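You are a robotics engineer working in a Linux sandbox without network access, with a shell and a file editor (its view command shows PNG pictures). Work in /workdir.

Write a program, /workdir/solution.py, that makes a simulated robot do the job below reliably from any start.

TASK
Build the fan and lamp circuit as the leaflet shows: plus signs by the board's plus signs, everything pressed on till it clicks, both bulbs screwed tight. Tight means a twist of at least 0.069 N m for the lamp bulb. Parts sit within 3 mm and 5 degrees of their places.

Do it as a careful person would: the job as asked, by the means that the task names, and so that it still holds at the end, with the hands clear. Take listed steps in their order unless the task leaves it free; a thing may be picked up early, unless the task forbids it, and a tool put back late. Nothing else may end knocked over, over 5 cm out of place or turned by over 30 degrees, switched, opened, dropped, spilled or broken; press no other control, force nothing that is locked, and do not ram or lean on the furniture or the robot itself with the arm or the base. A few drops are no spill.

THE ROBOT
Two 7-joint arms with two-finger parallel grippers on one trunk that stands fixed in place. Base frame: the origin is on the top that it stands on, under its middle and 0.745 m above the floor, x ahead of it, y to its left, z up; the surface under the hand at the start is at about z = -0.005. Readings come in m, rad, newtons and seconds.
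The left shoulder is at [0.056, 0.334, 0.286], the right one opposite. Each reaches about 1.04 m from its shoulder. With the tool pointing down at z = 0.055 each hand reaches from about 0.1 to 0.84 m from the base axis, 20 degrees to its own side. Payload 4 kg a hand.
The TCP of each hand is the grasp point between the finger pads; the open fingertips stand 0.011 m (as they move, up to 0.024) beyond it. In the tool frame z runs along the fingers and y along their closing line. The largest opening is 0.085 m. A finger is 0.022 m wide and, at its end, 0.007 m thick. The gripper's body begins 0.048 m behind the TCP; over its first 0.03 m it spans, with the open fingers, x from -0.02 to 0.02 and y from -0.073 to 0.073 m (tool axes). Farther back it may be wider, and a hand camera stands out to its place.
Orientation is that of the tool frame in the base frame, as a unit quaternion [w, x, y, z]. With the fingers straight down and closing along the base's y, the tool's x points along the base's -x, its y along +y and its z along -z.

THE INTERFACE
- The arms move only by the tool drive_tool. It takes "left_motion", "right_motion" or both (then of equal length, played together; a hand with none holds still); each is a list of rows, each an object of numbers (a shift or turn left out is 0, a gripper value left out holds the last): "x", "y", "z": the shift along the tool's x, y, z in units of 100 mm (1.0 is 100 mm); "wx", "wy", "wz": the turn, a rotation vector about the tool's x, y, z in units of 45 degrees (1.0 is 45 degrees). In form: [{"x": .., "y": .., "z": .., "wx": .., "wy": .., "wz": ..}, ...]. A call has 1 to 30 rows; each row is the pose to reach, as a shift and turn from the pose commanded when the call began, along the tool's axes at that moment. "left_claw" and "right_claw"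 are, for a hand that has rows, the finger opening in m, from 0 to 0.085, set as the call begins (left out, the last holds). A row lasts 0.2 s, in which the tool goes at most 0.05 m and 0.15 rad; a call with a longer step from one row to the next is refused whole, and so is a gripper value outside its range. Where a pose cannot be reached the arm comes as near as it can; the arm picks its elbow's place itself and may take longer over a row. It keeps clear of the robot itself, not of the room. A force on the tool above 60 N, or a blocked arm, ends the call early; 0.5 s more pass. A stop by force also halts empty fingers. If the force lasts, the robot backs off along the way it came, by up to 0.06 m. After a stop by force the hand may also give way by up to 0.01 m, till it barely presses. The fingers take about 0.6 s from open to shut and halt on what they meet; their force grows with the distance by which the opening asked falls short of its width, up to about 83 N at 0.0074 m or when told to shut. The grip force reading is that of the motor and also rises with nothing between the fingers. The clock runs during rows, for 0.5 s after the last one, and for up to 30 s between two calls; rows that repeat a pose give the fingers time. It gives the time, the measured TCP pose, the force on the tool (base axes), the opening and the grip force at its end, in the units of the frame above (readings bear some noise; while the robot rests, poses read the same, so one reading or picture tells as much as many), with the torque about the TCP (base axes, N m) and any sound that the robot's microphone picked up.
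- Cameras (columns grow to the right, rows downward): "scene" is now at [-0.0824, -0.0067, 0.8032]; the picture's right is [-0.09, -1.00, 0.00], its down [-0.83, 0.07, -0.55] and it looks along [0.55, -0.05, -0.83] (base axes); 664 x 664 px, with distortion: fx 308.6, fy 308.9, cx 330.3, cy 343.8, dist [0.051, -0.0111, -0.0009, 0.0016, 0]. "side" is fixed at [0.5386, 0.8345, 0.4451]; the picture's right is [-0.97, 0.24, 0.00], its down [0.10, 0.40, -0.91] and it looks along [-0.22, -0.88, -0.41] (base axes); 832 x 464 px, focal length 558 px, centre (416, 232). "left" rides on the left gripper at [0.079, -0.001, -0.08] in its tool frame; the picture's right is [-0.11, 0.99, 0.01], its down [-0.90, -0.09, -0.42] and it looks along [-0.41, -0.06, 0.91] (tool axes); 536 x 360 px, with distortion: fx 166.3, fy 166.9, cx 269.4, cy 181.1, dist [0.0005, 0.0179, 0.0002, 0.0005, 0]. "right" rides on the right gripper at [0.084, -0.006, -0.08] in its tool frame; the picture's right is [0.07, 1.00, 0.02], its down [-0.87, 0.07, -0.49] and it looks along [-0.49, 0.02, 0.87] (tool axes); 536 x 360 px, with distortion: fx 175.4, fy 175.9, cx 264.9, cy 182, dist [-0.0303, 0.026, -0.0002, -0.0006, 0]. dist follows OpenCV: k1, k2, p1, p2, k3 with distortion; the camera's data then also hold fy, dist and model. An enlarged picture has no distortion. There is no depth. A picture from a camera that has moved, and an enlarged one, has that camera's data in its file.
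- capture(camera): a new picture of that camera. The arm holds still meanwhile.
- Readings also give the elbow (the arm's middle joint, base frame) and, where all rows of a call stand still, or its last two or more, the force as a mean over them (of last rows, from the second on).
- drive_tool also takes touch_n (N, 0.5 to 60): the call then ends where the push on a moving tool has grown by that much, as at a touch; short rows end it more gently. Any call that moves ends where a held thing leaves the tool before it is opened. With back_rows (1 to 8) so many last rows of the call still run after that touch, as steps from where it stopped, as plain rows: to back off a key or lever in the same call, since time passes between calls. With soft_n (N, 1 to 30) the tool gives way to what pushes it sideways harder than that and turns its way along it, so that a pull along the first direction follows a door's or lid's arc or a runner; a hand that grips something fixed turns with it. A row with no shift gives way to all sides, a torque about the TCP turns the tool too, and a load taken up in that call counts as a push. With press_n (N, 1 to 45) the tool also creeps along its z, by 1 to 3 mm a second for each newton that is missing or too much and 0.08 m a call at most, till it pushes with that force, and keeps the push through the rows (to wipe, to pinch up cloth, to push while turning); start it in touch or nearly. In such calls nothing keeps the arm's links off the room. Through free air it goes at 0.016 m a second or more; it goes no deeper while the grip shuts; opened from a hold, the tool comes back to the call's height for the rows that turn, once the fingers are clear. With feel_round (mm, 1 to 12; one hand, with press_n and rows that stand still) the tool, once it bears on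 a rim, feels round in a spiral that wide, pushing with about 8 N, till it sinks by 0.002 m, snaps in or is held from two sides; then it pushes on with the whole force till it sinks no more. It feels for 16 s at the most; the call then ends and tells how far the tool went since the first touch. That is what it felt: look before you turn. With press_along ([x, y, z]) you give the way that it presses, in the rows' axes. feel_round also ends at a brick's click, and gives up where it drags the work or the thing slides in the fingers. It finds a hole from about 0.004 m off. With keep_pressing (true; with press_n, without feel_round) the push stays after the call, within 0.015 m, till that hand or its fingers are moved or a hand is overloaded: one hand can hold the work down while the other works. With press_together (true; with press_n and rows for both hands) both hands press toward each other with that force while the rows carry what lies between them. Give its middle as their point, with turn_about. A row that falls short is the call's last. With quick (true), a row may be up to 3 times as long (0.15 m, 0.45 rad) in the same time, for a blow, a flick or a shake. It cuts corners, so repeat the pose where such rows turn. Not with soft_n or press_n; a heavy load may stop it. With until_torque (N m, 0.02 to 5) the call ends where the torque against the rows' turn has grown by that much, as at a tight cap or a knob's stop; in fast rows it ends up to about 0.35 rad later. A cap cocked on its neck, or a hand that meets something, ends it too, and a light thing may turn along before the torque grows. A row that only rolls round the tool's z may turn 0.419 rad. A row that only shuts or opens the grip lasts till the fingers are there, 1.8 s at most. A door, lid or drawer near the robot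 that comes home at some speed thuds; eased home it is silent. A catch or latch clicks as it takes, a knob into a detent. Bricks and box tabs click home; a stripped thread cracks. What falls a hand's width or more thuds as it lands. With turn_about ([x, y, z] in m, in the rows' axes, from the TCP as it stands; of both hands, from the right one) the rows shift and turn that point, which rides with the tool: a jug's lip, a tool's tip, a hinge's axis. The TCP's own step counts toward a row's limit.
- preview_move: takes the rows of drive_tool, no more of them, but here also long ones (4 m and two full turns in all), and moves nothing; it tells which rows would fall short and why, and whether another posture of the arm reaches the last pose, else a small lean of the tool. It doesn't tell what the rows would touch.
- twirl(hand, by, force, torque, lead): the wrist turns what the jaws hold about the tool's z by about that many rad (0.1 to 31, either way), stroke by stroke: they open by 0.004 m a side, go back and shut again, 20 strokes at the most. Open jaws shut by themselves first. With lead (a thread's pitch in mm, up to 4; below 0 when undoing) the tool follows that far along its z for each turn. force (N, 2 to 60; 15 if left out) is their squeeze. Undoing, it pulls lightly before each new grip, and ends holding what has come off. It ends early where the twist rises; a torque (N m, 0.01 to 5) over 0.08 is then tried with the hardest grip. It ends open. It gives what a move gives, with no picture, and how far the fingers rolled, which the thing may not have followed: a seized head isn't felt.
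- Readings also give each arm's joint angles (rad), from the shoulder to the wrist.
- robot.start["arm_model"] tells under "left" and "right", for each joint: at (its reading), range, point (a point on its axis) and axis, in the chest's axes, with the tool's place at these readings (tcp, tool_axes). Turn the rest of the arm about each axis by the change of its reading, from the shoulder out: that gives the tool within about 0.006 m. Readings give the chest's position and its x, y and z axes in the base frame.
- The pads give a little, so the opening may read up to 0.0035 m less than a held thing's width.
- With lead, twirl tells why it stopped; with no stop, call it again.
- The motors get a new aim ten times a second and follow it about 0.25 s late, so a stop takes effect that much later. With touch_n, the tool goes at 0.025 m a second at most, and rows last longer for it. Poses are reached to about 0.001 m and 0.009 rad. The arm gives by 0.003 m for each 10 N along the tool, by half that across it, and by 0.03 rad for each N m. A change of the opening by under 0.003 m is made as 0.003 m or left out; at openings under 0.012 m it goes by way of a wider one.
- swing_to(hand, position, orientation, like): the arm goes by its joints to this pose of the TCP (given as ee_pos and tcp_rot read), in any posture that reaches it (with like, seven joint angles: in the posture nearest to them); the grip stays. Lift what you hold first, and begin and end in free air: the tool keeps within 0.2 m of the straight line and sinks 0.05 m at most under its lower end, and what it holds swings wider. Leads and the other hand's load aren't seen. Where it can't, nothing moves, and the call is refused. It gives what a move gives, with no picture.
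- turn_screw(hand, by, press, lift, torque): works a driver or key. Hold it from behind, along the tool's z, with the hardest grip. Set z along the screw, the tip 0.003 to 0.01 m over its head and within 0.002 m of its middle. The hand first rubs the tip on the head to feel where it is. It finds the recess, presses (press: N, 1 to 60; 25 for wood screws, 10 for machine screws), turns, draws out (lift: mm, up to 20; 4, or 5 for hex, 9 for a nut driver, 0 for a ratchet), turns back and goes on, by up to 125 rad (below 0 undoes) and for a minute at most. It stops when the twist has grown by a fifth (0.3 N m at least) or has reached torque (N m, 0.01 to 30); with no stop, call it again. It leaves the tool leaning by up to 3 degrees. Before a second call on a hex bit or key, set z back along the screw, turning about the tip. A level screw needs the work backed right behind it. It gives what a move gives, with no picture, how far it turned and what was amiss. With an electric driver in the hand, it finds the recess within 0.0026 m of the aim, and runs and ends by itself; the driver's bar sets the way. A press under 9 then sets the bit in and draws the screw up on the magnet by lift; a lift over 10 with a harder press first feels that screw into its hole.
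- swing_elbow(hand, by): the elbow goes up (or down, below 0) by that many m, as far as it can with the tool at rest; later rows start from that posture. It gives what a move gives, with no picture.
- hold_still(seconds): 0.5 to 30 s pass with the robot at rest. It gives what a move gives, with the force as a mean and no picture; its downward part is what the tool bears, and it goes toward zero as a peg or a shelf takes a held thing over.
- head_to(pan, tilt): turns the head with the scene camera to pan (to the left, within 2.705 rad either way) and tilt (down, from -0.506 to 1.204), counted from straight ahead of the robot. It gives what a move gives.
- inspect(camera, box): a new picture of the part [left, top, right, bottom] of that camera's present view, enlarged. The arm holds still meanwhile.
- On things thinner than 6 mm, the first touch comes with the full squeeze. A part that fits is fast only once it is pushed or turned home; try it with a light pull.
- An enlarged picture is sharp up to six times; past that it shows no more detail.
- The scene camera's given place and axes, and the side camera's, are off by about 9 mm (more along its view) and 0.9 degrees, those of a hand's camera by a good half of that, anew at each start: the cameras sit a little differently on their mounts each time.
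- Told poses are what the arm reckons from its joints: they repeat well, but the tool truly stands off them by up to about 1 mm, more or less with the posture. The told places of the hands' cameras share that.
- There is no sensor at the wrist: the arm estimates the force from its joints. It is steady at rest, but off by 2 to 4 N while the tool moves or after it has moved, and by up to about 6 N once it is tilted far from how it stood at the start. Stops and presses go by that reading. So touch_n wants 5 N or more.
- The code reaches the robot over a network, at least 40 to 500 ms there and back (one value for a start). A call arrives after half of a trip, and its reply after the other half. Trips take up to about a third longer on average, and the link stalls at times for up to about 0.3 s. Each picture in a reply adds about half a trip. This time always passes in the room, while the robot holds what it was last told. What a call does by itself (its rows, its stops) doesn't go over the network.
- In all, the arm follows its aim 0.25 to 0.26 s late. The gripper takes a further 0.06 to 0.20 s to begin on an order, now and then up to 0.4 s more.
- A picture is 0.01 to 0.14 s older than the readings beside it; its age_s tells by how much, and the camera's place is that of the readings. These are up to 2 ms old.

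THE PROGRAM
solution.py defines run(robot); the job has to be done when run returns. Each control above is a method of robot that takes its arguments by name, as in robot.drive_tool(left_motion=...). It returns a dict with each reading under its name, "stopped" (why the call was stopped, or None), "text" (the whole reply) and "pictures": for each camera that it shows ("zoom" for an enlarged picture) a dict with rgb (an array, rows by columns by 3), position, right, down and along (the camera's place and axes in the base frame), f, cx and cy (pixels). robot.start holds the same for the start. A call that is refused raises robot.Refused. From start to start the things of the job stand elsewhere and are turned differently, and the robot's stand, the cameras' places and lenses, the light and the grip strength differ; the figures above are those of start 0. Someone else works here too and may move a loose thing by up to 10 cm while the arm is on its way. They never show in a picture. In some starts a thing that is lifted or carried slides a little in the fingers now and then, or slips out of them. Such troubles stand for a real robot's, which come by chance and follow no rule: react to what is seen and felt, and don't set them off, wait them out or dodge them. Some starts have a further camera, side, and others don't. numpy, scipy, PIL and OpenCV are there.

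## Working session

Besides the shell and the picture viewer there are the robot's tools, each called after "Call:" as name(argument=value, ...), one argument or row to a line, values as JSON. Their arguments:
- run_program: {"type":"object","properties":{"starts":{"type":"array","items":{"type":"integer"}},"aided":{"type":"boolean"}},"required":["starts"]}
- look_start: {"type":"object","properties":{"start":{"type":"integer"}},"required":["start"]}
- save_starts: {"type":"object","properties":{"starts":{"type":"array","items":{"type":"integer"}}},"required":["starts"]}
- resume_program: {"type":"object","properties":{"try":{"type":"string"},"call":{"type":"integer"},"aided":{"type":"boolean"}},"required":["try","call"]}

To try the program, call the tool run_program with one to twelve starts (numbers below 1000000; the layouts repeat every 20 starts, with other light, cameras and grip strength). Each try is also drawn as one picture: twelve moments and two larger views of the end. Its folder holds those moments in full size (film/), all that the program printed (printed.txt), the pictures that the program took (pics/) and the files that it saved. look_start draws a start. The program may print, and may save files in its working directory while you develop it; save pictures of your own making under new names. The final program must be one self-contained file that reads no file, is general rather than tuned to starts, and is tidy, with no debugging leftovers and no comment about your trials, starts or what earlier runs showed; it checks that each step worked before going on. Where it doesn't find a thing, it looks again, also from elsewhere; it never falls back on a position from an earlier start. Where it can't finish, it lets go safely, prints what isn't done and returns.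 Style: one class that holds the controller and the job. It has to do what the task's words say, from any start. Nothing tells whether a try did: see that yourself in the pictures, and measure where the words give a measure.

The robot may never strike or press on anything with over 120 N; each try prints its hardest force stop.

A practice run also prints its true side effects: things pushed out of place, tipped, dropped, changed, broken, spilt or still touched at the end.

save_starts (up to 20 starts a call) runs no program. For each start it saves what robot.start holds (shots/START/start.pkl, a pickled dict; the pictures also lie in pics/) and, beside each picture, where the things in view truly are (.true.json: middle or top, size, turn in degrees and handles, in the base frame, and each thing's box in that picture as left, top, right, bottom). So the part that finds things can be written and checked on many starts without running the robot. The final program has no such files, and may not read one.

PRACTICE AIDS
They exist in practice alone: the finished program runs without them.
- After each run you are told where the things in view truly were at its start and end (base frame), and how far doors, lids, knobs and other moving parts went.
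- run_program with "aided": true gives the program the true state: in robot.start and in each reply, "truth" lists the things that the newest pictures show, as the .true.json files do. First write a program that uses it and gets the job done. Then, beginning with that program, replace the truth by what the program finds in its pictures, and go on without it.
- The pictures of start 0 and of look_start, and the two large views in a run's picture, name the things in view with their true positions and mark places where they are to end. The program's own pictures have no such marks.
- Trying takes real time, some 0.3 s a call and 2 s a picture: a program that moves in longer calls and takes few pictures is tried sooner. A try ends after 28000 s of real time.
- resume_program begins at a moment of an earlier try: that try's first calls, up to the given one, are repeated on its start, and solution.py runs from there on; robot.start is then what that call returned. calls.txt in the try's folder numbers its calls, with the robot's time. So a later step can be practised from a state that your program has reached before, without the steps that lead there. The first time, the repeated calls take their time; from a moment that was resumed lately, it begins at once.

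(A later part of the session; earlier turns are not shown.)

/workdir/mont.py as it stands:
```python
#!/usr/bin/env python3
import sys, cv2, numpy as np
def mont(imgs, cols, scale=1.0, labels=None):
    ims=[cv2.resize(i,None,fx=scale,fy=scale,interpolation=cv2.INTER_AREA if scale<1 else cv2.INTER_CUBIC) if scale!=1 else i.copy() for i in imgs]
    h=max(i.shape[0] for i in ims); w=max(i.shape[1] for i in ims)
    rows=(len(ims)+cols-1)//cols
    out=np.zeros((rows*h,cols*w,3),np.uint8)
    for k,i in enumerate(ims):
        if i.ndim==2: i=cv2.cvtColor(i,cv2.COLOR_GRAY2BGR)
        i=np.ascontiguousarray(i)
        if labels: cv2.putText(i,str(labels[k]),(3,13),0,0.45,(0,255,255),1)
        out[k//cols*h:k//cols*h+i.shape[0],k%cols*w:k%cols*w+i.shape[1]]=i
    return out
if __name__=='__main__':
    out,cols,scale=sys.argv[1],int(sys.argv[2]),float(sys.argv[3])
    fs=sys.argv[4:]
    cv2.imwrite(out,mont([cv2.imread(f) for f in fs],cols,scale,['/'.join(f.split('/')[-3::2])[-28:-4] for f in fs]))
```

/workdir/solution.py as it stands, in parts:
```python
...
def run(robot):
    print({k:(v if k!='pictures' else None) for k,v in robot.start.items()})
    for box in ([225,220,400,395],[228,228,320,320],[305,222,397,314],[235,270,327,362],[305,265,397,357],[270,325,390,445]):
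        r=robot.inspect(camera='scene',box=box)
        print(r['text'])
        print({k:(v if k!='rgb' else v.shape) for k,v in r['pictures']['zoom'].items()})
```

```bash
cd /workdir; python3 - <<'EOF'
import json,glob,pickle,collections
D=collections.defaultdict(set)
for s in range(20):
    for f in glob.glob(f'shots/{s}/pics/*.true.json'):
        for t in json.load(open(f))['things']:
            D[t['name']].add(tuple(t['size']))
for k in D: print(k,sorted(D[k]))
import cv2
from mont import mont
cv2.imwrite('tmp/a.png',mont([cv2.imread(f'shots/{s}/pics/000_scene.png')[190:560] for s in range(1,10)],3,1,list(range(1,10))))
EOF
```

```text
bridge block [(0.045, 0.02, 0.015), (0.045, 0.021, 0.015), (0.046, 0.021, 0.015), (0.047, 0.022, 0.016), (0.048, 0.022, 0.016), (0.049, 0.023, 0.016), (0.05, 0.023, 0.017), (0.051, 0.023, 0.017), (0.052, 0.024, 0.017)]
fuse block [(0.045, 0.02, 0.02), (0.045, 0.021, 0.02), (0.046, 0.021, 0.02), (0.047, 0.022, 0.021), (0.048, 0.022, 0.021), (0.049, 0.023, 0.022), (0.05, 0.023, 0.022), (0.051, 0.023, 0.023), (0.052, 0.024, 0.023)]
diode block [(0.045, 0.02, 0.02), (0.045, 0.021, 0.021), (0.046, 0.021, 0.021), (0.047, 0.022, 0.022), (0.048, 0.022, 0.022), (0.049, 0.023, 0.023), (0.05, 0.023, 0.023), (0.051, 0.023, 0.023), (0.052, 0.024, 0.024)]
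resistor block [(0.02, 0.045, 0.02), (0.021, 0.045, 0.021), (0.021, 0.046, 0.021), (0.022, 0.047, 0.022), (0.022, 0.048, 0.022), (0.023, 0.049, 0.023), (0.023, 0.05, 0.023), (0.023, 0.051, 0.023), (0.024, 0.052, 0.024)]
capacitor block [(0.02, 0.045, 0.03), (0.021, 0.045, 0.03), (0.021, 0.046, 0.031), (0.022, 0.047, 0.031), (0.022, 0.048, 0.032), (0.023, 0.049, 0.033), (0.023, 0.05, 0.033), (0.023, 0.051, 0.034), (0.024, 0.052, 0.034), (0.024, 0.052, 0.035)]
buzzer block [(0.02, 0.045, 0.024), (0.021, 0.045, 0.024), (0.021, 0.046, 0.025), (0.022, 0.047, 0.025), (0.022, 0.047, 0.026), (0.022, 0.048, 0.026), (0.023, 0.049, 0.027), (0.023, 0.05, 0.027), (0.023, 0.051, 0.028), (0.024, 0.052, 0.028)]
lamp block [(0.02, 0.045, 0.023), (0.021, 0.045, 0.023), (0.021, 0.045, 0.024), (0.021, 0.046, 0.024), (0.022, 0.047, 0.024), (0.022, 0.047, 0.025), (0.022, 0.048, 0.025), (0.023, 0.049, 0.026), (0.023, 0.05, 0.026), (0.023, 0.051, 0.027), (0.024, 0.052, 0.027)]
motor block [(0.02, 0.045, 0.048), (0.021, 0.045, 0.049), (0.021, 0.046, 0.05), (0.022, 0.047, 0.051), (0.022, 0.048, 0.052), (0.023, 0.049, 0.053), (0.023, 0.05, 0.054), (0.023, 0.051, 0.055), (0.024, 0.052, 0.056)]
lamp bulb [(0.02, 0.02, 0.028), (0.021, 0.021, 0.028), (0.022, 0.022, 0.029), (0.022, 0.022, 0.03), (0.023, 0.023, 0.03), (0.023, 0.023, 0.031), (0.023, 0.023, 0.032), (0.024, 0.024, 0.032)]
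fan [(0.045, 0.049, 0.023), (0.045, 0.05, 0.023), (0.045, 0.05, 0.024), (0.046, 0.051, 0.024), (0.047, 0.052, 0.024), (0.047, 0.052, 0.025), (0.048, 0.053, 0.025), (0.049, 0.054, 0.026), (0.05, 0.055, 0.026), (0.051, 0.056, 0.027), (0.052, 0.057, 0.027)]
power pack [(0.032, 0.056, 0.028), (0.032, 0.057, 0.028), (0.033, 0.057, 0.029), (0.033, 0.059, 0.029), (0.034, 0.06, 0.03), (0.035, 0.062, 0.031), (0.036, 0.064, 0.032), (0.037, 0.065, 0.032)]
leaflet [(0.405, 0.186, 0.256)]
```

View /workdir/tmp/a.png

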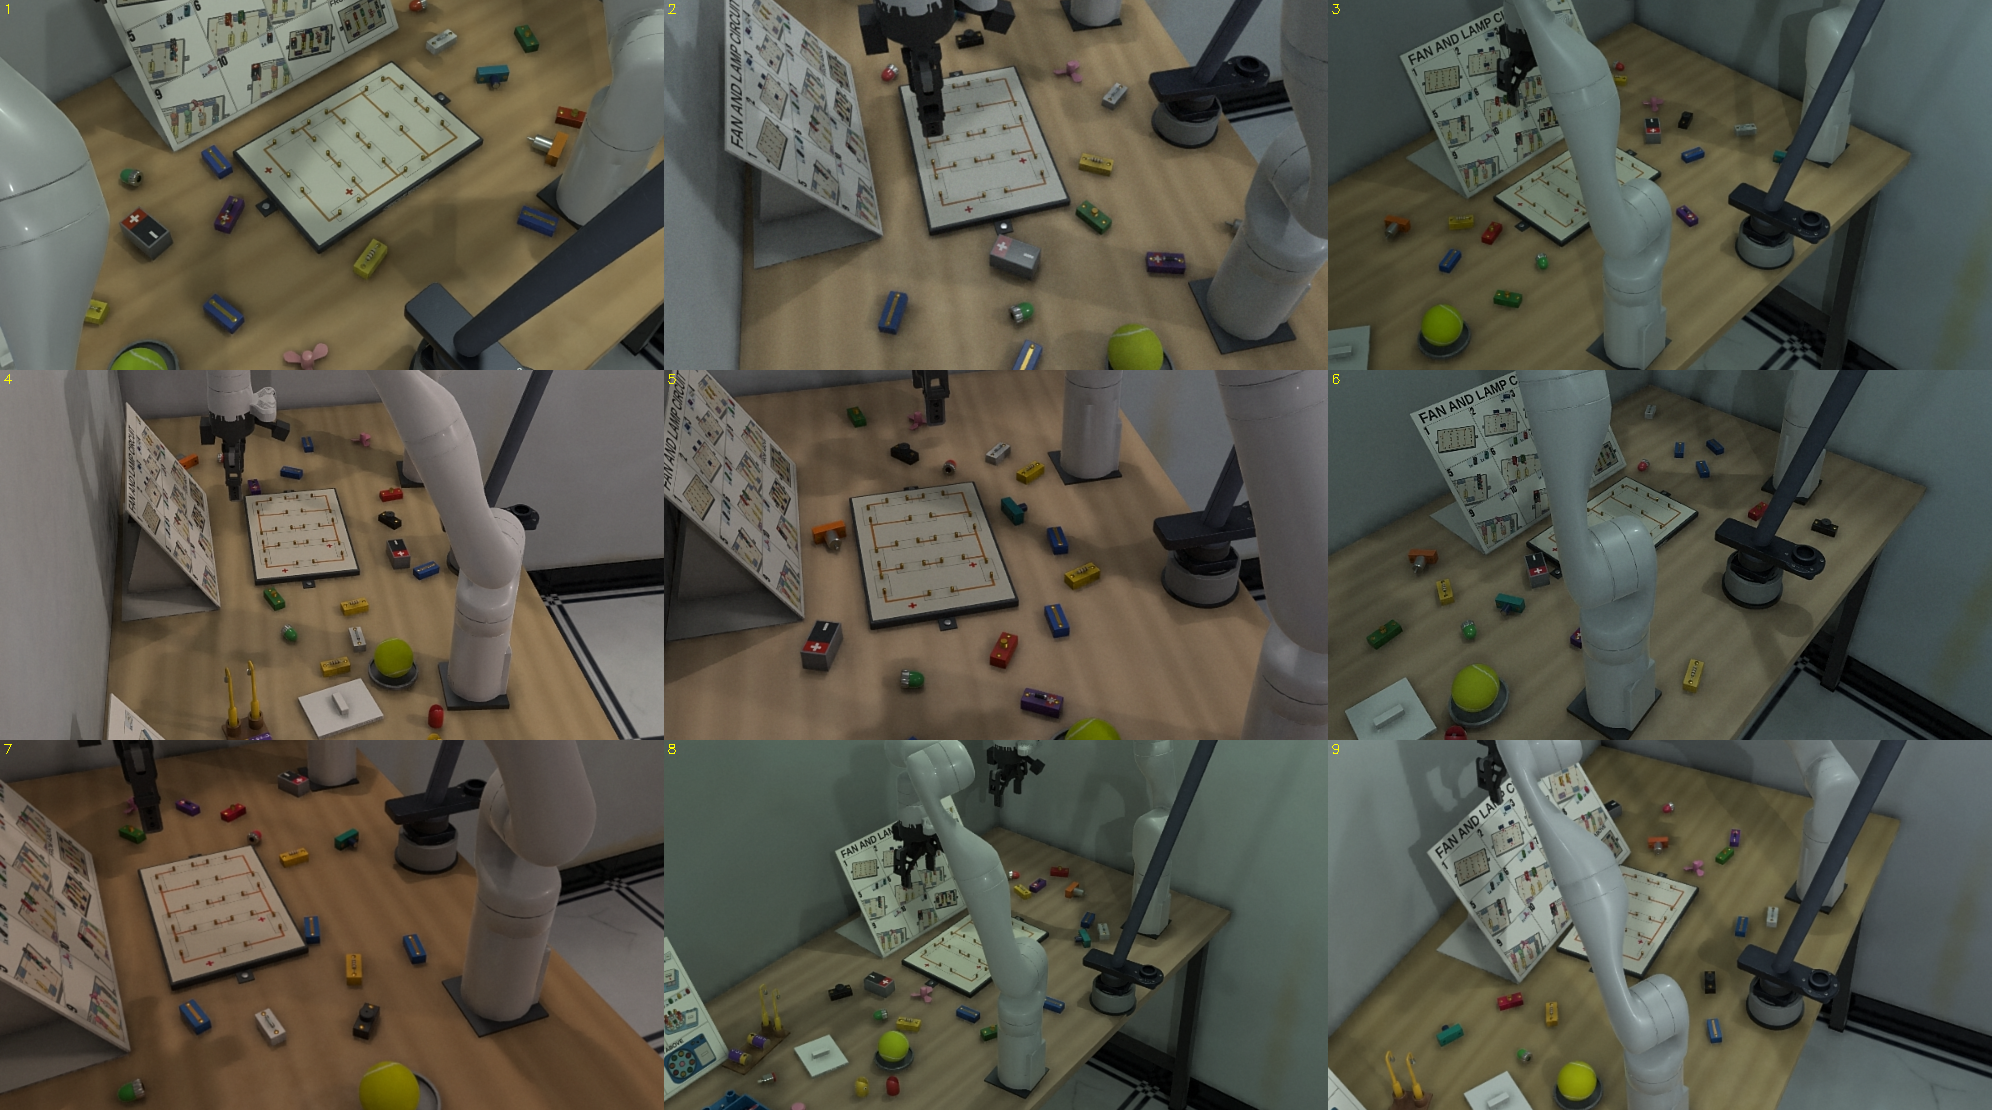

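```bash
cd /workdir; python3 - <<'EOF'
import json,glob,pickle,numpy as np
from scipy.spatial.transform import Rotation as R
np.set_printoptions(precision=3,suppress=True,linewidth=200)
for s in range(20):
    T={}
    for f in glob.glob(f'shots/{s}/pics/*.true.json'):
        for t in json.load(open(f))['things']:
            T[(t['name'],tuple(t['centre']))]=t
    st=pickle.load(open(f'shots/{s}/start.pkl','rb'))
    p=st['pictures']
    print(s,len(T),'side' in p,st.get('head pan, tilt'),p['scene']['position'],p['scene']['f'],p['scene']['rgb'].shape[:2], np.array(st['left_ee_pos']),np.array(st['right_ee_pos']))
    for h in ('left','right'):
        q=st[h+'_tcp_rot'];Rm=R.from_quat(q[1:]+q[:1]).as_matrix()
        print('    ',h,Rm.T@(p[h]['position']-st[h+'_ee_pos']),Rm.T@p[h]['along'],p[h]['f'],p[h]['rgb'].shape[:2],end='')
    print()
    print('   ','; '.join(f"{t['name'].replace(' block','').replace('lamp bulb','bulb')[:4]} {t['centre'][0]:.2f},{t['centre'][1]:.2f}"+(f" T{t['tilt']}" if t['tilt'] else '') for k,t in sorted(T.items())))
import cv2
from mont import mont
cv2.imwrite('tmp/a.png',mont([cv2.imread(f'shots/{s}/pics/000_scene.png') for s in range(10,20)],4,0.7,list(range(10,20))))
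EOF
```

```text
0 16 True [-0.086, 0.983] [-0.082 -0.007  0.803] 308.6 (664, 664) [0.462 0.286 0.329] [ 0.419 -0.189  0.333]
     left [ 0.08 -0.   -0.08] [-0.414 -0.057  0.908] 166.3 (360, 536)     right [ 0.085 -0.006 -0.08 ] [-0.495  0.018  0.869] 175.4 (360, 536)
    brid 0.25,-0.30; brid 0.33,0.39; brid 0.37,0.15; buzz 0.46,-0.48; capa 0.25,0.31 T90; diod 0.27,-0.37; fan 0.24,-0.24; fuse 0.47,0.15; lamp 0.11,-0.22; lamp 0.53,0.29; bulb 0.27,0.27 T97; bulb 0.59,-0.29 T99; moto 0.22,0.15 T90; powe 0.20,0.20; resi 0.11,0.06; resi 0.39,-0.28
1 16 True None [-0.169  0.322  0.884] 750.7 (664, 664) [0.54  0.058 0.298] [ 0.421 -0.413  0.269]
     left [ 0.08  -0.001 -0.077] [-0.471  0.042  0.881] 158.4 (360, 536)     right [ 0.078  0.002 -0.077] [-0.447 -0.038  0.894] 158.6 (360, 536)
    brid 0.08,-0.25; brid 0.24,0.17; brid 0.45,0.04; buzz 0.10,-0.48; capa 0.31,-0.40 T90; diod 0.36,0.08; fan 0.13,0.12; fuse 0.42,-0.40; lamp 0.17,-0.43; lamp 0.34,-0.51; bulb 0.51,0.15 T99; bulb 0.52,-0.43 T99; moto 0.17,-0.36 T90; powe 0.41,0.18; resi 0.18,-0.03; resi 0.36,0.30
2 16 True None [0.448 0.642 0.767] 618.4 (664, 664) [0.435 0.151 0.296] [ 0.425 -0.177  0.305]
     left [ 0.074  0.005 -0.075] [-0.431 -0.07   0.9  ] 172.4 (360, 536)     right [ 0.084  0.002 -0.076] [-0.414 -0.023  0.91 ] 151.3 (360, 536)
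    brid 0.36,0.35; brid 0.41,-0.48; brid 0.52,0.24; buzz 0.32,-0.29; capa 0.33,-0.37 T90; diod 0.14,0.25; fan 0.16,-0.17; fuse 0.10,-0.08; lamp 0.21,0.16; lamp 0.65,-0.29; bulb 0.35,0.28 T97; bulb 0.48,-0.22 T99; moto 0.00,0.22 T90; powe 0.34,0.20; resi 0.18,0.06; resi 0.44,-0.33
3 16 True None [-0.535  1.134  1.183] 914.1 (664, 664) [0.441 0.13  0.245] [ 0.391 -0.243  0.321]
     left [ 0.084  0.    -0.081] [-0.366 -0.01   0.931] 185.2 (360, 536)     right [ 0.077  0.002 -0.075] [-0.361  0.025  0.932] 177.6 (360, 536)
    brid 0.17,0.14; brid 0.26,-0.14; brid 0.43,0.38; buzz 0.34,-0.24; capa 0.09,-0.24 T90; diod 0.16,0.02; fan 0.43,-0.24; fuse 0.21,-0.28; lamp 0.29,0.38; lamp 0.42,0.28; bulb 0.30,0.28 T99; bulb 0.58,-0.32 T99; moto 0.58,0.38 T90; powe 0.37,-0.15; resi 0.49,0.29; resi 0.55,-0.27
4 16 True None [0.347 1.368 1.084] 887.2 (664, 664) [0.456 0.064 0.244] [ 0.449 -0.307  0.311]
     left [ 0.078 -0.003 -0.077] [-0.406  0.055  0.912] 154.5 (360, 536)     right [ 0.084 -0.006 -0.075] [-0.358 -0.07   0.931] 174.9 (360, 536)
    brid 0.10,0.03; brid 0.32,-0.47; brid 0.36,-0.35; buzz 0.15,-0.15; capa 0.61,-0.32 T90; diod 0.45,-0.29; fan 0.18,-0.49; fuse 0.25,0.22; lamp 0.14,-0.24; lamp 0.40,0.10; bulb 0.37,0.20 T99; bulb 0.52,-0.41 T99; moto 0.61,-0.41 T90; powe 0.15,-0.02; resi 0.25,0.13; resi 0.29,0.28
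5 16 True None [0.516 0.881 0.84 ] 878.4 (664, 664) [ 0.374 -0.038  0.331] [ 0.349 -0.514  0.349]
     left [ 0.085  0.001 -0.082] [-0.396 -0.018  0.918] 167.4 (360, 536)     right [ 0.078 -0.006 -0.081] [-0.401 -0.055  0.915] 180.3 (360, 536)
    brid 0.17,-0.13; brid 0.23,0.04; brid 0.46,0.21; buzz 0.36,-0.43; capa 0.21,-0.22 T90; diod 0.29,0.17; fan 0.31,-0.54; fuse 0.20,-0.39; lamp 0.31,0.07; lamp 0.43,-0.58; bulb 0.29,-0.37 T99; bulb 0.43,0.10 T99; moto 0.51,-0.21 T90; powe 0.54,0.01; resi 0.16,-0.04; resi 0.16,-0.32
6 16 True None [-0.261  0.729  0.785] 583.5 (664, 664) [0.375 0.029 0.278] [ 0.459 -0.415  0.284]
     left [ 0.081  0.003 -0.077] [-0.473 -0.035  0.88 ] 172.7 (360, 536)     right [ 0.08   0.001 -0.081] [-0.487  0.045  0.872] 233.9 (360, 536)
    brid 0.26,-0.27; brid 0.28,-0.37; brid 0.35,-0.31; buzz -0.05,-0.23; capa 0.33,0.29 T90; diod 0.18,0.26; fuse 0.51,-0.43; lamp 0.08,-0.20; lamp 0.45,0.44; bulb 0.34,0.36 T97; bulb 0.38,-0.20 T99; leaf 0.53,0.00; moto 0.54,0.30 T90; powe 0.34,0.20; resi -0.01,0.23; resi 0.45,0.33
7 16 True None [0.461 0.83  0.647] 651.6 (664, 664) [0.443 0.124 0.257] [ 0.476 -0.263  0.303]
     left [ 0.08  -0.005 -0.081] [-0.404 -0.058  0.913] 187.7 (360, 536)     right [ 0.075 -0.001 -0.077] [-0.446  0.045  0.894] 159.5 (360, 536)
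    brid 0.12,0.21; brid 0.25,0.12; brid 0.44,0.23; buzz 0.24,0.32; capa 0.11,-0.07 T90; diod 0.36,-0.29; fan 0.46,-0.33; fuse 0.36,0.28; lamp 0.28,-0.25; lamp 0.47,-0.23; bulb 0.27,-0.15 T99; bulb 0.53,0.32 T99; moto 0.47,0.43 T90; powe 0.15,-0.30; resi 0.22,-0.07; resi 0.22,0.22
8 16 True None [-0.678  1.583  1.376] 923.2 (664, 664) [0.434 0.153 0.286] [ 0.412 -0.204  0.337]
     left [ 0.083 -0.006 -0.077] [-0.464 -0.069  0.883] 173.8 (360, 536)     right [ 0.08  -0.006 -0.079] [-0.384 -0.003  0.923] 163.7 (360, 536)
    brid 0.11,0.10; brid 0.20,-0.26; brid 0.26,0.23; buzz 0.56,0.32; capa 0.17,-0.17 T90; diod 0.40,-0.34; fan 0.39,0.21; fuse 0.14,-0.23; lamp 0.18,0.25; lamp 0.38,-0.44; bulb 0.43,0.34 T99; bulb 0.48,-0.35 T99; moto 0.28,-0.37 T90; powe 0.49,0.25; resi 0.35,0.33; resi 0.42,-0.29
9 16 True None [-0.424  1.052  1.332] 914.1 (664, 664) [0.542 0.034 0.336] [ 0.449 -0.385  0.285]
     left [ 0.083  0.003 -0.079] [-0.358  0.029  0.933] 180.9 (360, 536)     right [ 0.083 -0.004 -0.078] [-0.405 -0.056  0.913] 167.8 (360, 536)
    brid 0.07,0.11; brid 0.15,-0.15; brid 0.17,0.17; buzz 0.13,0.01; capa 0.49,0.36 T90; diod 0.30,-0.40; fan 0.32,-0.27; fuse 0.11,-0.21; lamp 0.29,-0.34; lamp 0.44,0.24; bulb 0.34,0.33 T99; bulb 0.49,-0.42 T97; moto 0.43,-0.28 T90; powe 0.60,-0.33; resi 0.22,0.08; resi 0.35,0.23
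10 16 True [-0.168, 1.065] [-0.089 -0.012  0.797] 284.8 (664, 664) [0.424 0.179 0.338] [ 0.439 -0.136  0.285]
     left [ 0.081  0.005 -0.081] [-0.428 -0.056  0.902] 145.6 (360, 536)     right [ 0.081 -0.005 -0.08 ] [-0.373 -0.066  0.925] 149.5 (360, 536)
    brid 0.35,-0.29; brid 0.44,-0.34; brid 0.54,0.30; buzz 0.28,-0.40; capa 0.29,-0.28 T90; diod 0.44,-0.44; fan 0.53,-0.27; fuse 0.20,0.21; lamp 0.17,0.16; lamp 0.38,0.20; bulb 0.44,0.30 T99; bulb 0.51,-0.33 T99; moto 0.25,0.16 T90; powe 0.32,0.30; resi 0.22,-0.07; resi 0.47,-0.52
11 16 True None [-0.112  0.257  0.805] 664.0 (664, 664) [ 0.375 -0.026  0.248] [ 0.414 -0.628  0.292]
     left [ 0.079  0.002 -0.081] [-0.452 -0.059  0.89 ] 184.6 (360, 536)     right [ 0.08  -0.006 -0.075] [-0.387 -0.016  0.922] 172.7 (360, 536)
    brid 0.03,-0.43; brid 0.15,-0.30; brid 0.16,-0.14; buzz 0.20,-0.27; capa 0.13,-0.42 T90; diod 0.14,-0.01; fan 0.39,-0.10; fuse 0.25,-0.68; lamp 0.12,-0.21; lamp 0.25,-0.05; bulb 0.39,-0.62 T99; bulb 0.50,-0.03 T99; moto 0.10,-0.59 T90; powe 0.41,-0.71; resi 0.05,-0.19; resi 0.32,-0.58
12 16 True None [0.314 0.713 0.646] 683.0 (664, 664) [0.456 0.059 0.271] [ 0.564 -0.468  0.248]
     left [ 0.082 -0.003 -0.08 ] [-0.397  0.025  0.918] 172.5 (360, 536)     right [ 0.079 -0.004 -0.077] [-0.4    0.001  0.917] 165.7 (360, 536)
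    brid 0.32,-0.28; brid 0.42,0.26; brid 0.51,-0.34; buzz 0.09,0.07; capa 0.05,0.23 T90; diod 0.17,0.00; fan 0.48,0.20; fuse 0.29,0.23; lamp 0.17,-0.39; lamp 0.62,0.21; bulb 0.42,-0.42 T99; bulb 0.54,0.24 T97; moto 0.32,-0.37 T90; powe 0.45,-0.28; resi 0.17,-0.16; resi 0.36,-0.50
13 16 True None [0.561 0.657 0.829] 563.3 (664, 664) [ 0.541 -0.05   0.313] [ 0.431 -0.455  0.255]
     left [ 0.081 -0.005 -0.078] [-0.378 -0.057  0.924] 180.0 (360, 536)     right [ 0.084 -0.005 -0.075] [-0.475 -0.024  0.88 ] 164.8 (360, 536)
    brid 0.26,-0.33; brid 0.31,0.20; brid 0.54,0.41; buzz 0.18,-0.14; capa 0.55,-0.33 T90; diod 0.51,0.27; fan 0.29,0.27; fuse 0.21,-0.40; lamp 0.41,-0.25; lamp 0.57,-0.40; bulb 0.39,-0.32 T99; bulb 0.40,0.39 T99; moto 0.22,0.20 T90; powe 0.30,-0.23; resi 0.09,0.18; resi 0.45,0.21
14 16 True None [-0.51   0.896  1.391] 914.1 (664, 664) [0.537 0.081 0.331] [ 0.426 -0.413  0.289]
     left [ 0.084  0.004 -0.079] [-0.418 -0.031  0.908] 222.3 (360, 536)     right [ 0.078  0.005 -0.077] [-0.467  0.004  0.884] 173.7 (360, 536)
    brid 0.18,-0.23; brid 0.20,0.00; brid 0.43,0.38; buzz 0.12,0.16; capa 0.51,0.31 T90; diod 0.60,0.34; fan 0.27,0.17; fuse 0.43,0.21; lamp 0.20,-0.33; lamp 0.38,-0.33; bulb 0.36,0.30 T97; bulb 0.47,-0.29 T99; moto 0.64,-0.36 T90; powe 0.64,-0.27; resi 0.15,-0.04; resi 0.25,-0.24
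15 16 True None [0.406 0.704 0.855] 634.1 (664, 664) [0.375 0.029 0.267] [ 0.232 -0.296  0.259]
     left [ 0.078 -0.002 -0.076] [-0.49  -0.057  0.87 ] 191.3 (360, 536)     right [ 0.079  0.001 -0.077] [-0.478 -0.049  0.877] 168.6 (360, 536)
    brid 0.29,-0.14; brid 0.41,0.32; brid 0.54,0.42; buzz 0.32,0.34; capa 0.29,-0.24 T90; diod 0.28,0.46; fan 0.45,-0.05; fuse 0.40,-0.30; lamp 0.13,-0.10; lamp 0.26,0.38; bulb 0.37,0.41 T99; bulb 0.56,-0.15 T99; moto 0.23,0.32 T90; powe 0.54,-0.22; resi 0.17,0.23; resi 0.21,-0.30
16 16 True None [0.232 0.789 0.678] 636.6 (664, 664) [0.503 0.206 0.269] [ 0.428 -0.169  0.32 ]
     left [ 0.082 -0.004 -0.075] [-0.442 -0.006  0.897] 172.3 (360, 536)     right [ 0.084  0.001 -0.079] [-0.4    0.029  0.916] 154.0 (360, 536)
    brid 0.14,-0.21; brid 0.45,0.23; brid 0.52,0.37; buzz 0.25,0.20; capa 0.44,-0.20 T90; diod 0.18,-0.01; fan 0.31,-0.39; fuse 0.21,-0.16; lamp 0.21,0.09; lamp 0.35,-0.28; bulb 0.41,-0.38 T99; bulb 0.50,0.27 T99; moto 0.41,0.30 T90; powe 0.61,0.34; resi 0.14,0.22; resi 0.47,-0.33
17 16 True None [-0.025  0.14   0.956] 580.6 (664, 664) [ 0.54  -0.059  0.302] [ 0.419 -0.506  0.271]
     left [ 0.08   0.001 -0.075] [-0.441  0.062  0.895] 201.6 (360, 536)     right [ 0.086  0.003 -0.078] [-0.354  0.02   0.935] 232.9 (360, 536)
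    brid 0.11,-0.43; brid 0.18,-0.17; brid 0.32,0.03; buzz 0.12,-0.69; capa 0.29,-0.61 T90; diod 0.17,-0.07; fan 0.54,-0.03; fuse 0.40,-0.67; lamp 0.10,-0.04; lamp 0.13,-0.26; bulb 0.37,-0.10 T99; bulb 0.50,-0.71 T99; moto 0.37,-0.57 T90; powe 0.03,-0.64; resi 0.23,-0.80; resi 0.34,-0.04
18 16 True None [-0.545  0.78   0.861] 795.5 (664, 664) [0.512 0.307 0.296] [ 0.444 -0.118  0.268]
     left [ 0.081  0.003 -0.08 ] [-0.375 -0.058  0.925] 182.0 (360, 536)     right [ 0.083  0.006 -0.078] [-0.498  0.019  0.867] 199.1 (360, 536)
    brid 0.19,0.04; brid 0.29,0.24; brid 0.42,0.38; buzz 0.58,0.34; capa 0.24,-0.14 T90; diod 0.18,0.16; fan 0.11,-0.12; fuse 0.36,-0.41; lamp 0.20,0.41; lamp 0.32,-0.33; bulb 0.24,-0.22 T99; bulb 0.37,0.31 T97; moto 0.40,-0.24 T90; powe 0.49,-0.29; resi 0.39,0.22; resi 0.53,0.39
19 16 True None [0.41  0.75  0.768] 759.0 (664, 664) [0.493 0.23  0.321] [ 0.435 -0.149  0.338]
     left [ 0.086  0.002 -0.08 ] [-0.412 -0.05   0.91 ] 187.4 (360, 536)     right [ 0.081 -0.001 -0.077] [-0.44  -0.022  0.898] 161.6 (360, 536)
    brid 0.16,-0.23; brid 0.19,0.11; brid 0.50,0.11; buzz 0.48,0.00; capa 0.48,0.21 T90; diod 0.31,-0.21; fan 0.26,0.15; fuse 0.19,0.01; lamp 0.21,-0.17; lamp 0.49,0.37; bulb 0.27,0.28 T99; bulb 0.52,-0.35 T99; moto 0.22,-0.24 T90; powe 0.42,-0.32; resi 0.21,0.19; resi 0.62,-0.29
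```

View /workdir/tmp/a.png

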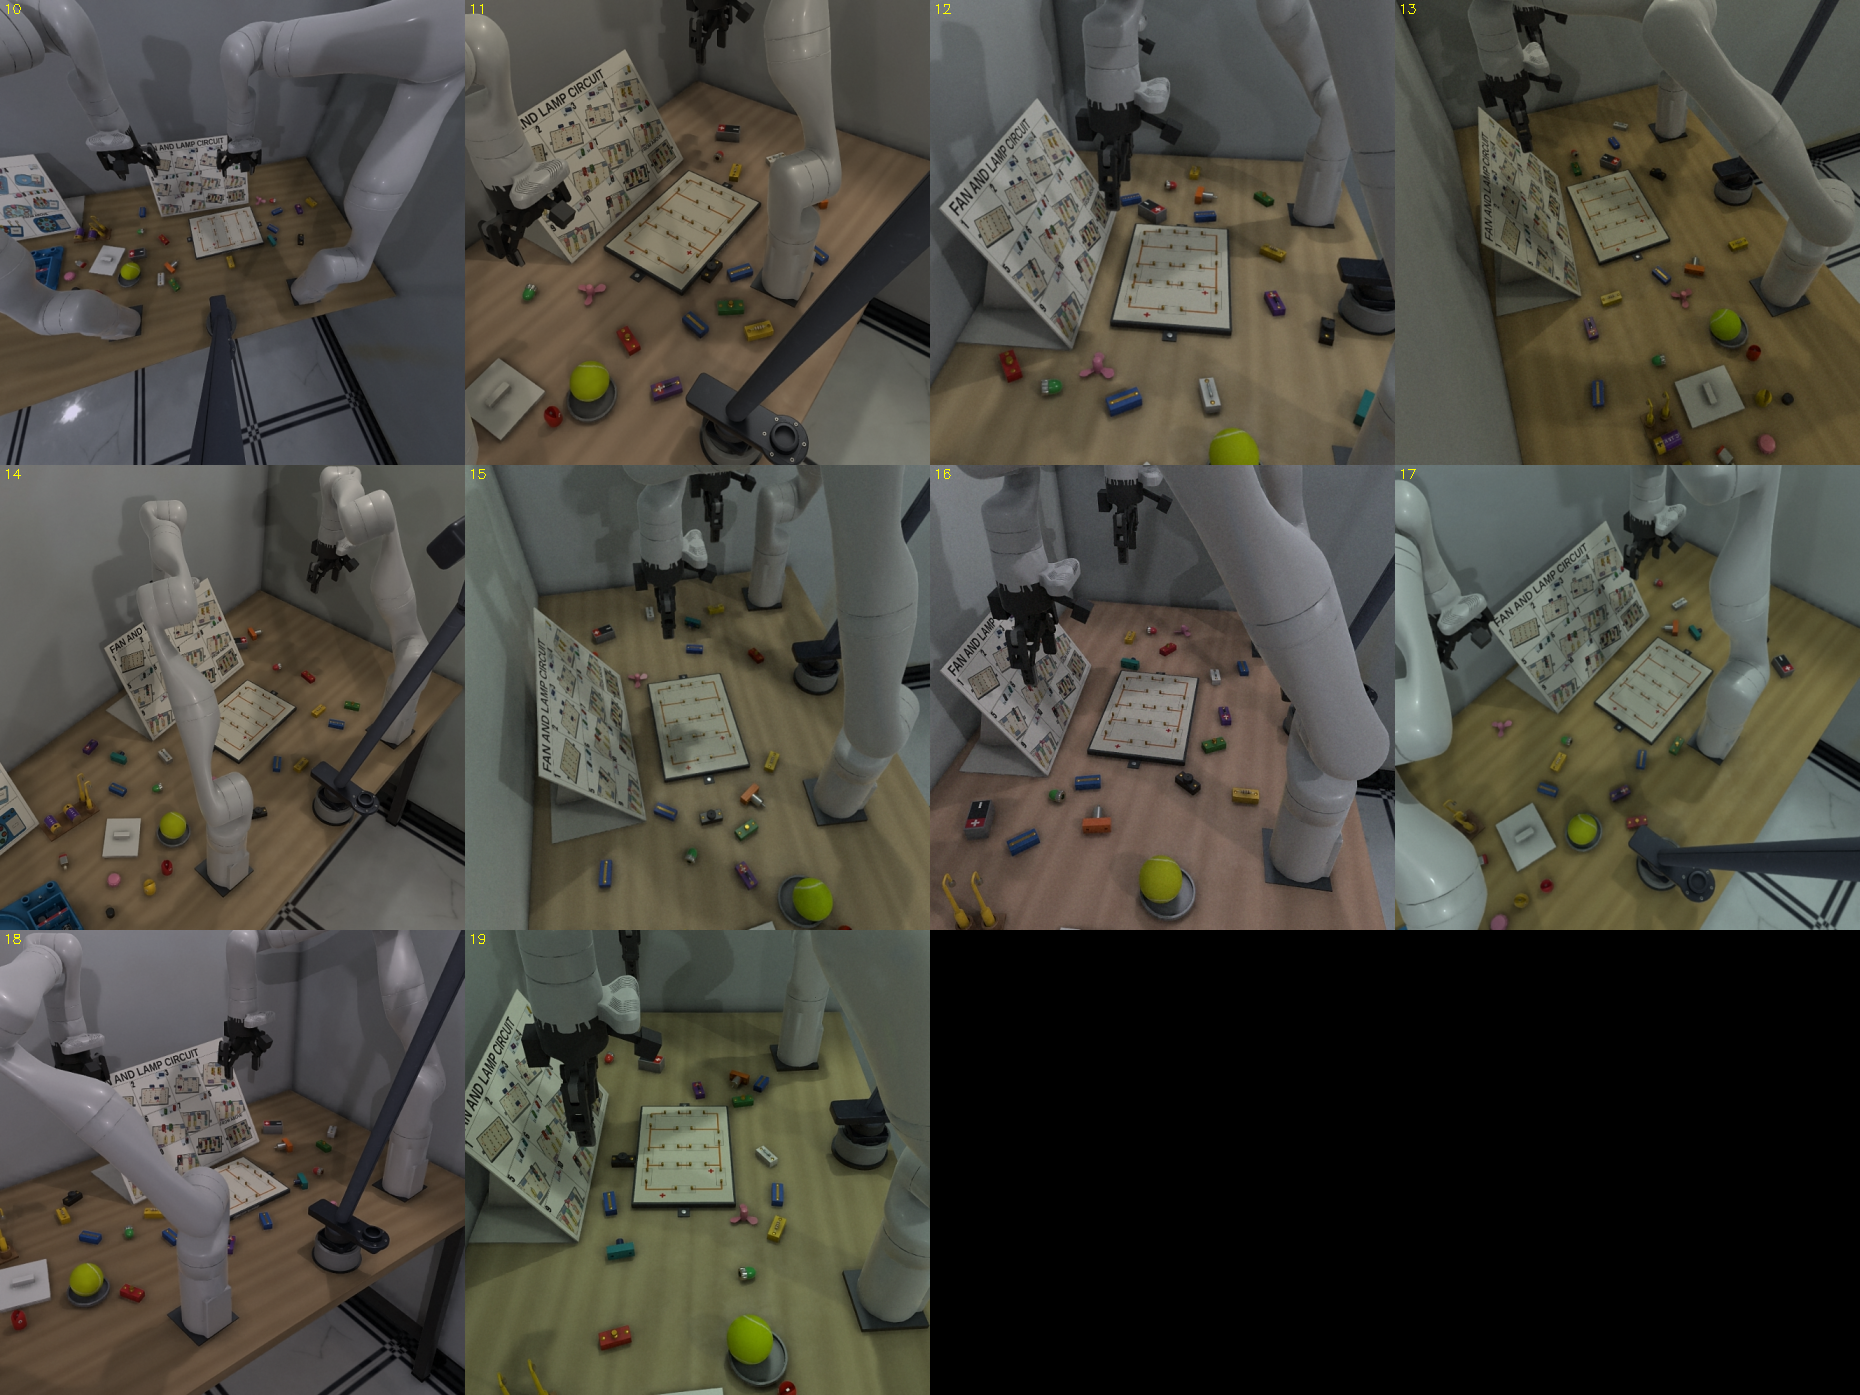

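Call:
save_starts(
  starts=[20,21,22,23,24,25,26,27,28,29,30,31,32,33,34,35,36,37,38,39],
)

```text
shots/20: start.pkl, pics/000_scene.true.json, pics/000_right.true.json, pics/000_left.true.json, pics/000_side.true.json
shots/21: start.pkl, pics/000_scene.true.json, pics/000_right.true.json, pics/000_left.true.json, pics/000_side.true.json
shots/22: start.pkl, pics/000_scene.true.json, pics/000_right.true.json, pics/000_left.true.json, pics/000_side.true.json
shots/23: start.pkl, pics/000_scene.true.json, pics/000_right.true.json, pics/000_left.true.json, pics/000_side.true.json
shots/24: start.pkl, pics/000_scene.true.json, pics/000_right.true.json, pics/000_left.true.json, pics/000_side.true.json
shots/25: start.pkl, pics/000_scene.true.json, pics/000_right.true.json, pics/000_left.true.json, pics/000_side.true.json
shots/26: start.pkl, pics/000_scene.true.json, pics/000_right.true.json, pics/000_left.true.json, pics/000_side.true.json
shots/27: start.pkl, pics/000_scene.true.json, pics/000_right.true.json, pics/000_left.true.json, pics/000_side.true.json
shots/28: start.pkl, pics/000_scene.true.json, pics/000_right.true.json, pics/000_left.true.json, pics/000_side.true.json
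shots/29: start.pkl, pics/000_scene.true.json, pics/000_right.true.json, pics/000_left.true.json, pics/000_side.true.json
shots/30: start.pkl, pics/000_scene.true.json, pics/000_right.true.json, pics/000_left.true.json, pics/000_side.true.json
shots/31: start.pkl, pics/000_scene.true.json, pics/000_right.true.json, pics/000_left.true.json, pics/000_side.true.json
shots/32: start.pkl, pics/000_scene.true.json, pics/000_right.true.json, pics/000_left.true.json, pics/000_side.true.json
shots/33: start.pkl, pics/000_scene.true.json, pics/000_right.true.json, pics/000_left.true.json, pics/000_side.true.json
shots/34: start.pkl, pics/000_scene.true.json, pics/000_right.true.json, pics/000_left.true.json, pics/000_side.true.json
shots/35: start.pkl, pics/000_scene.true.json, pics/000_right.true.json, pics/000_left.true.json, pics/000_side.true.json
shots/36: start.pkl, pics/000_scene.true.json, pics/000_right.true.json, pics/000_left.true.json, pics/000_side.true.json
shots/37: start.pkl, pics/000_scene.true.json, pics/000_right.true.json, pics/000_left.true.json, pics/000_side.true.json
shots/38: start.pkl, pics/000_scene.true.json, pics/000_right.true.json, pics/000_left.true.json, pics/000_side.true.json
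shots/39: start.pkl, pics/000_scene.true.json, pics/000_right.true.json, pics/000_left.true.json, pics/000_side.true.json
```

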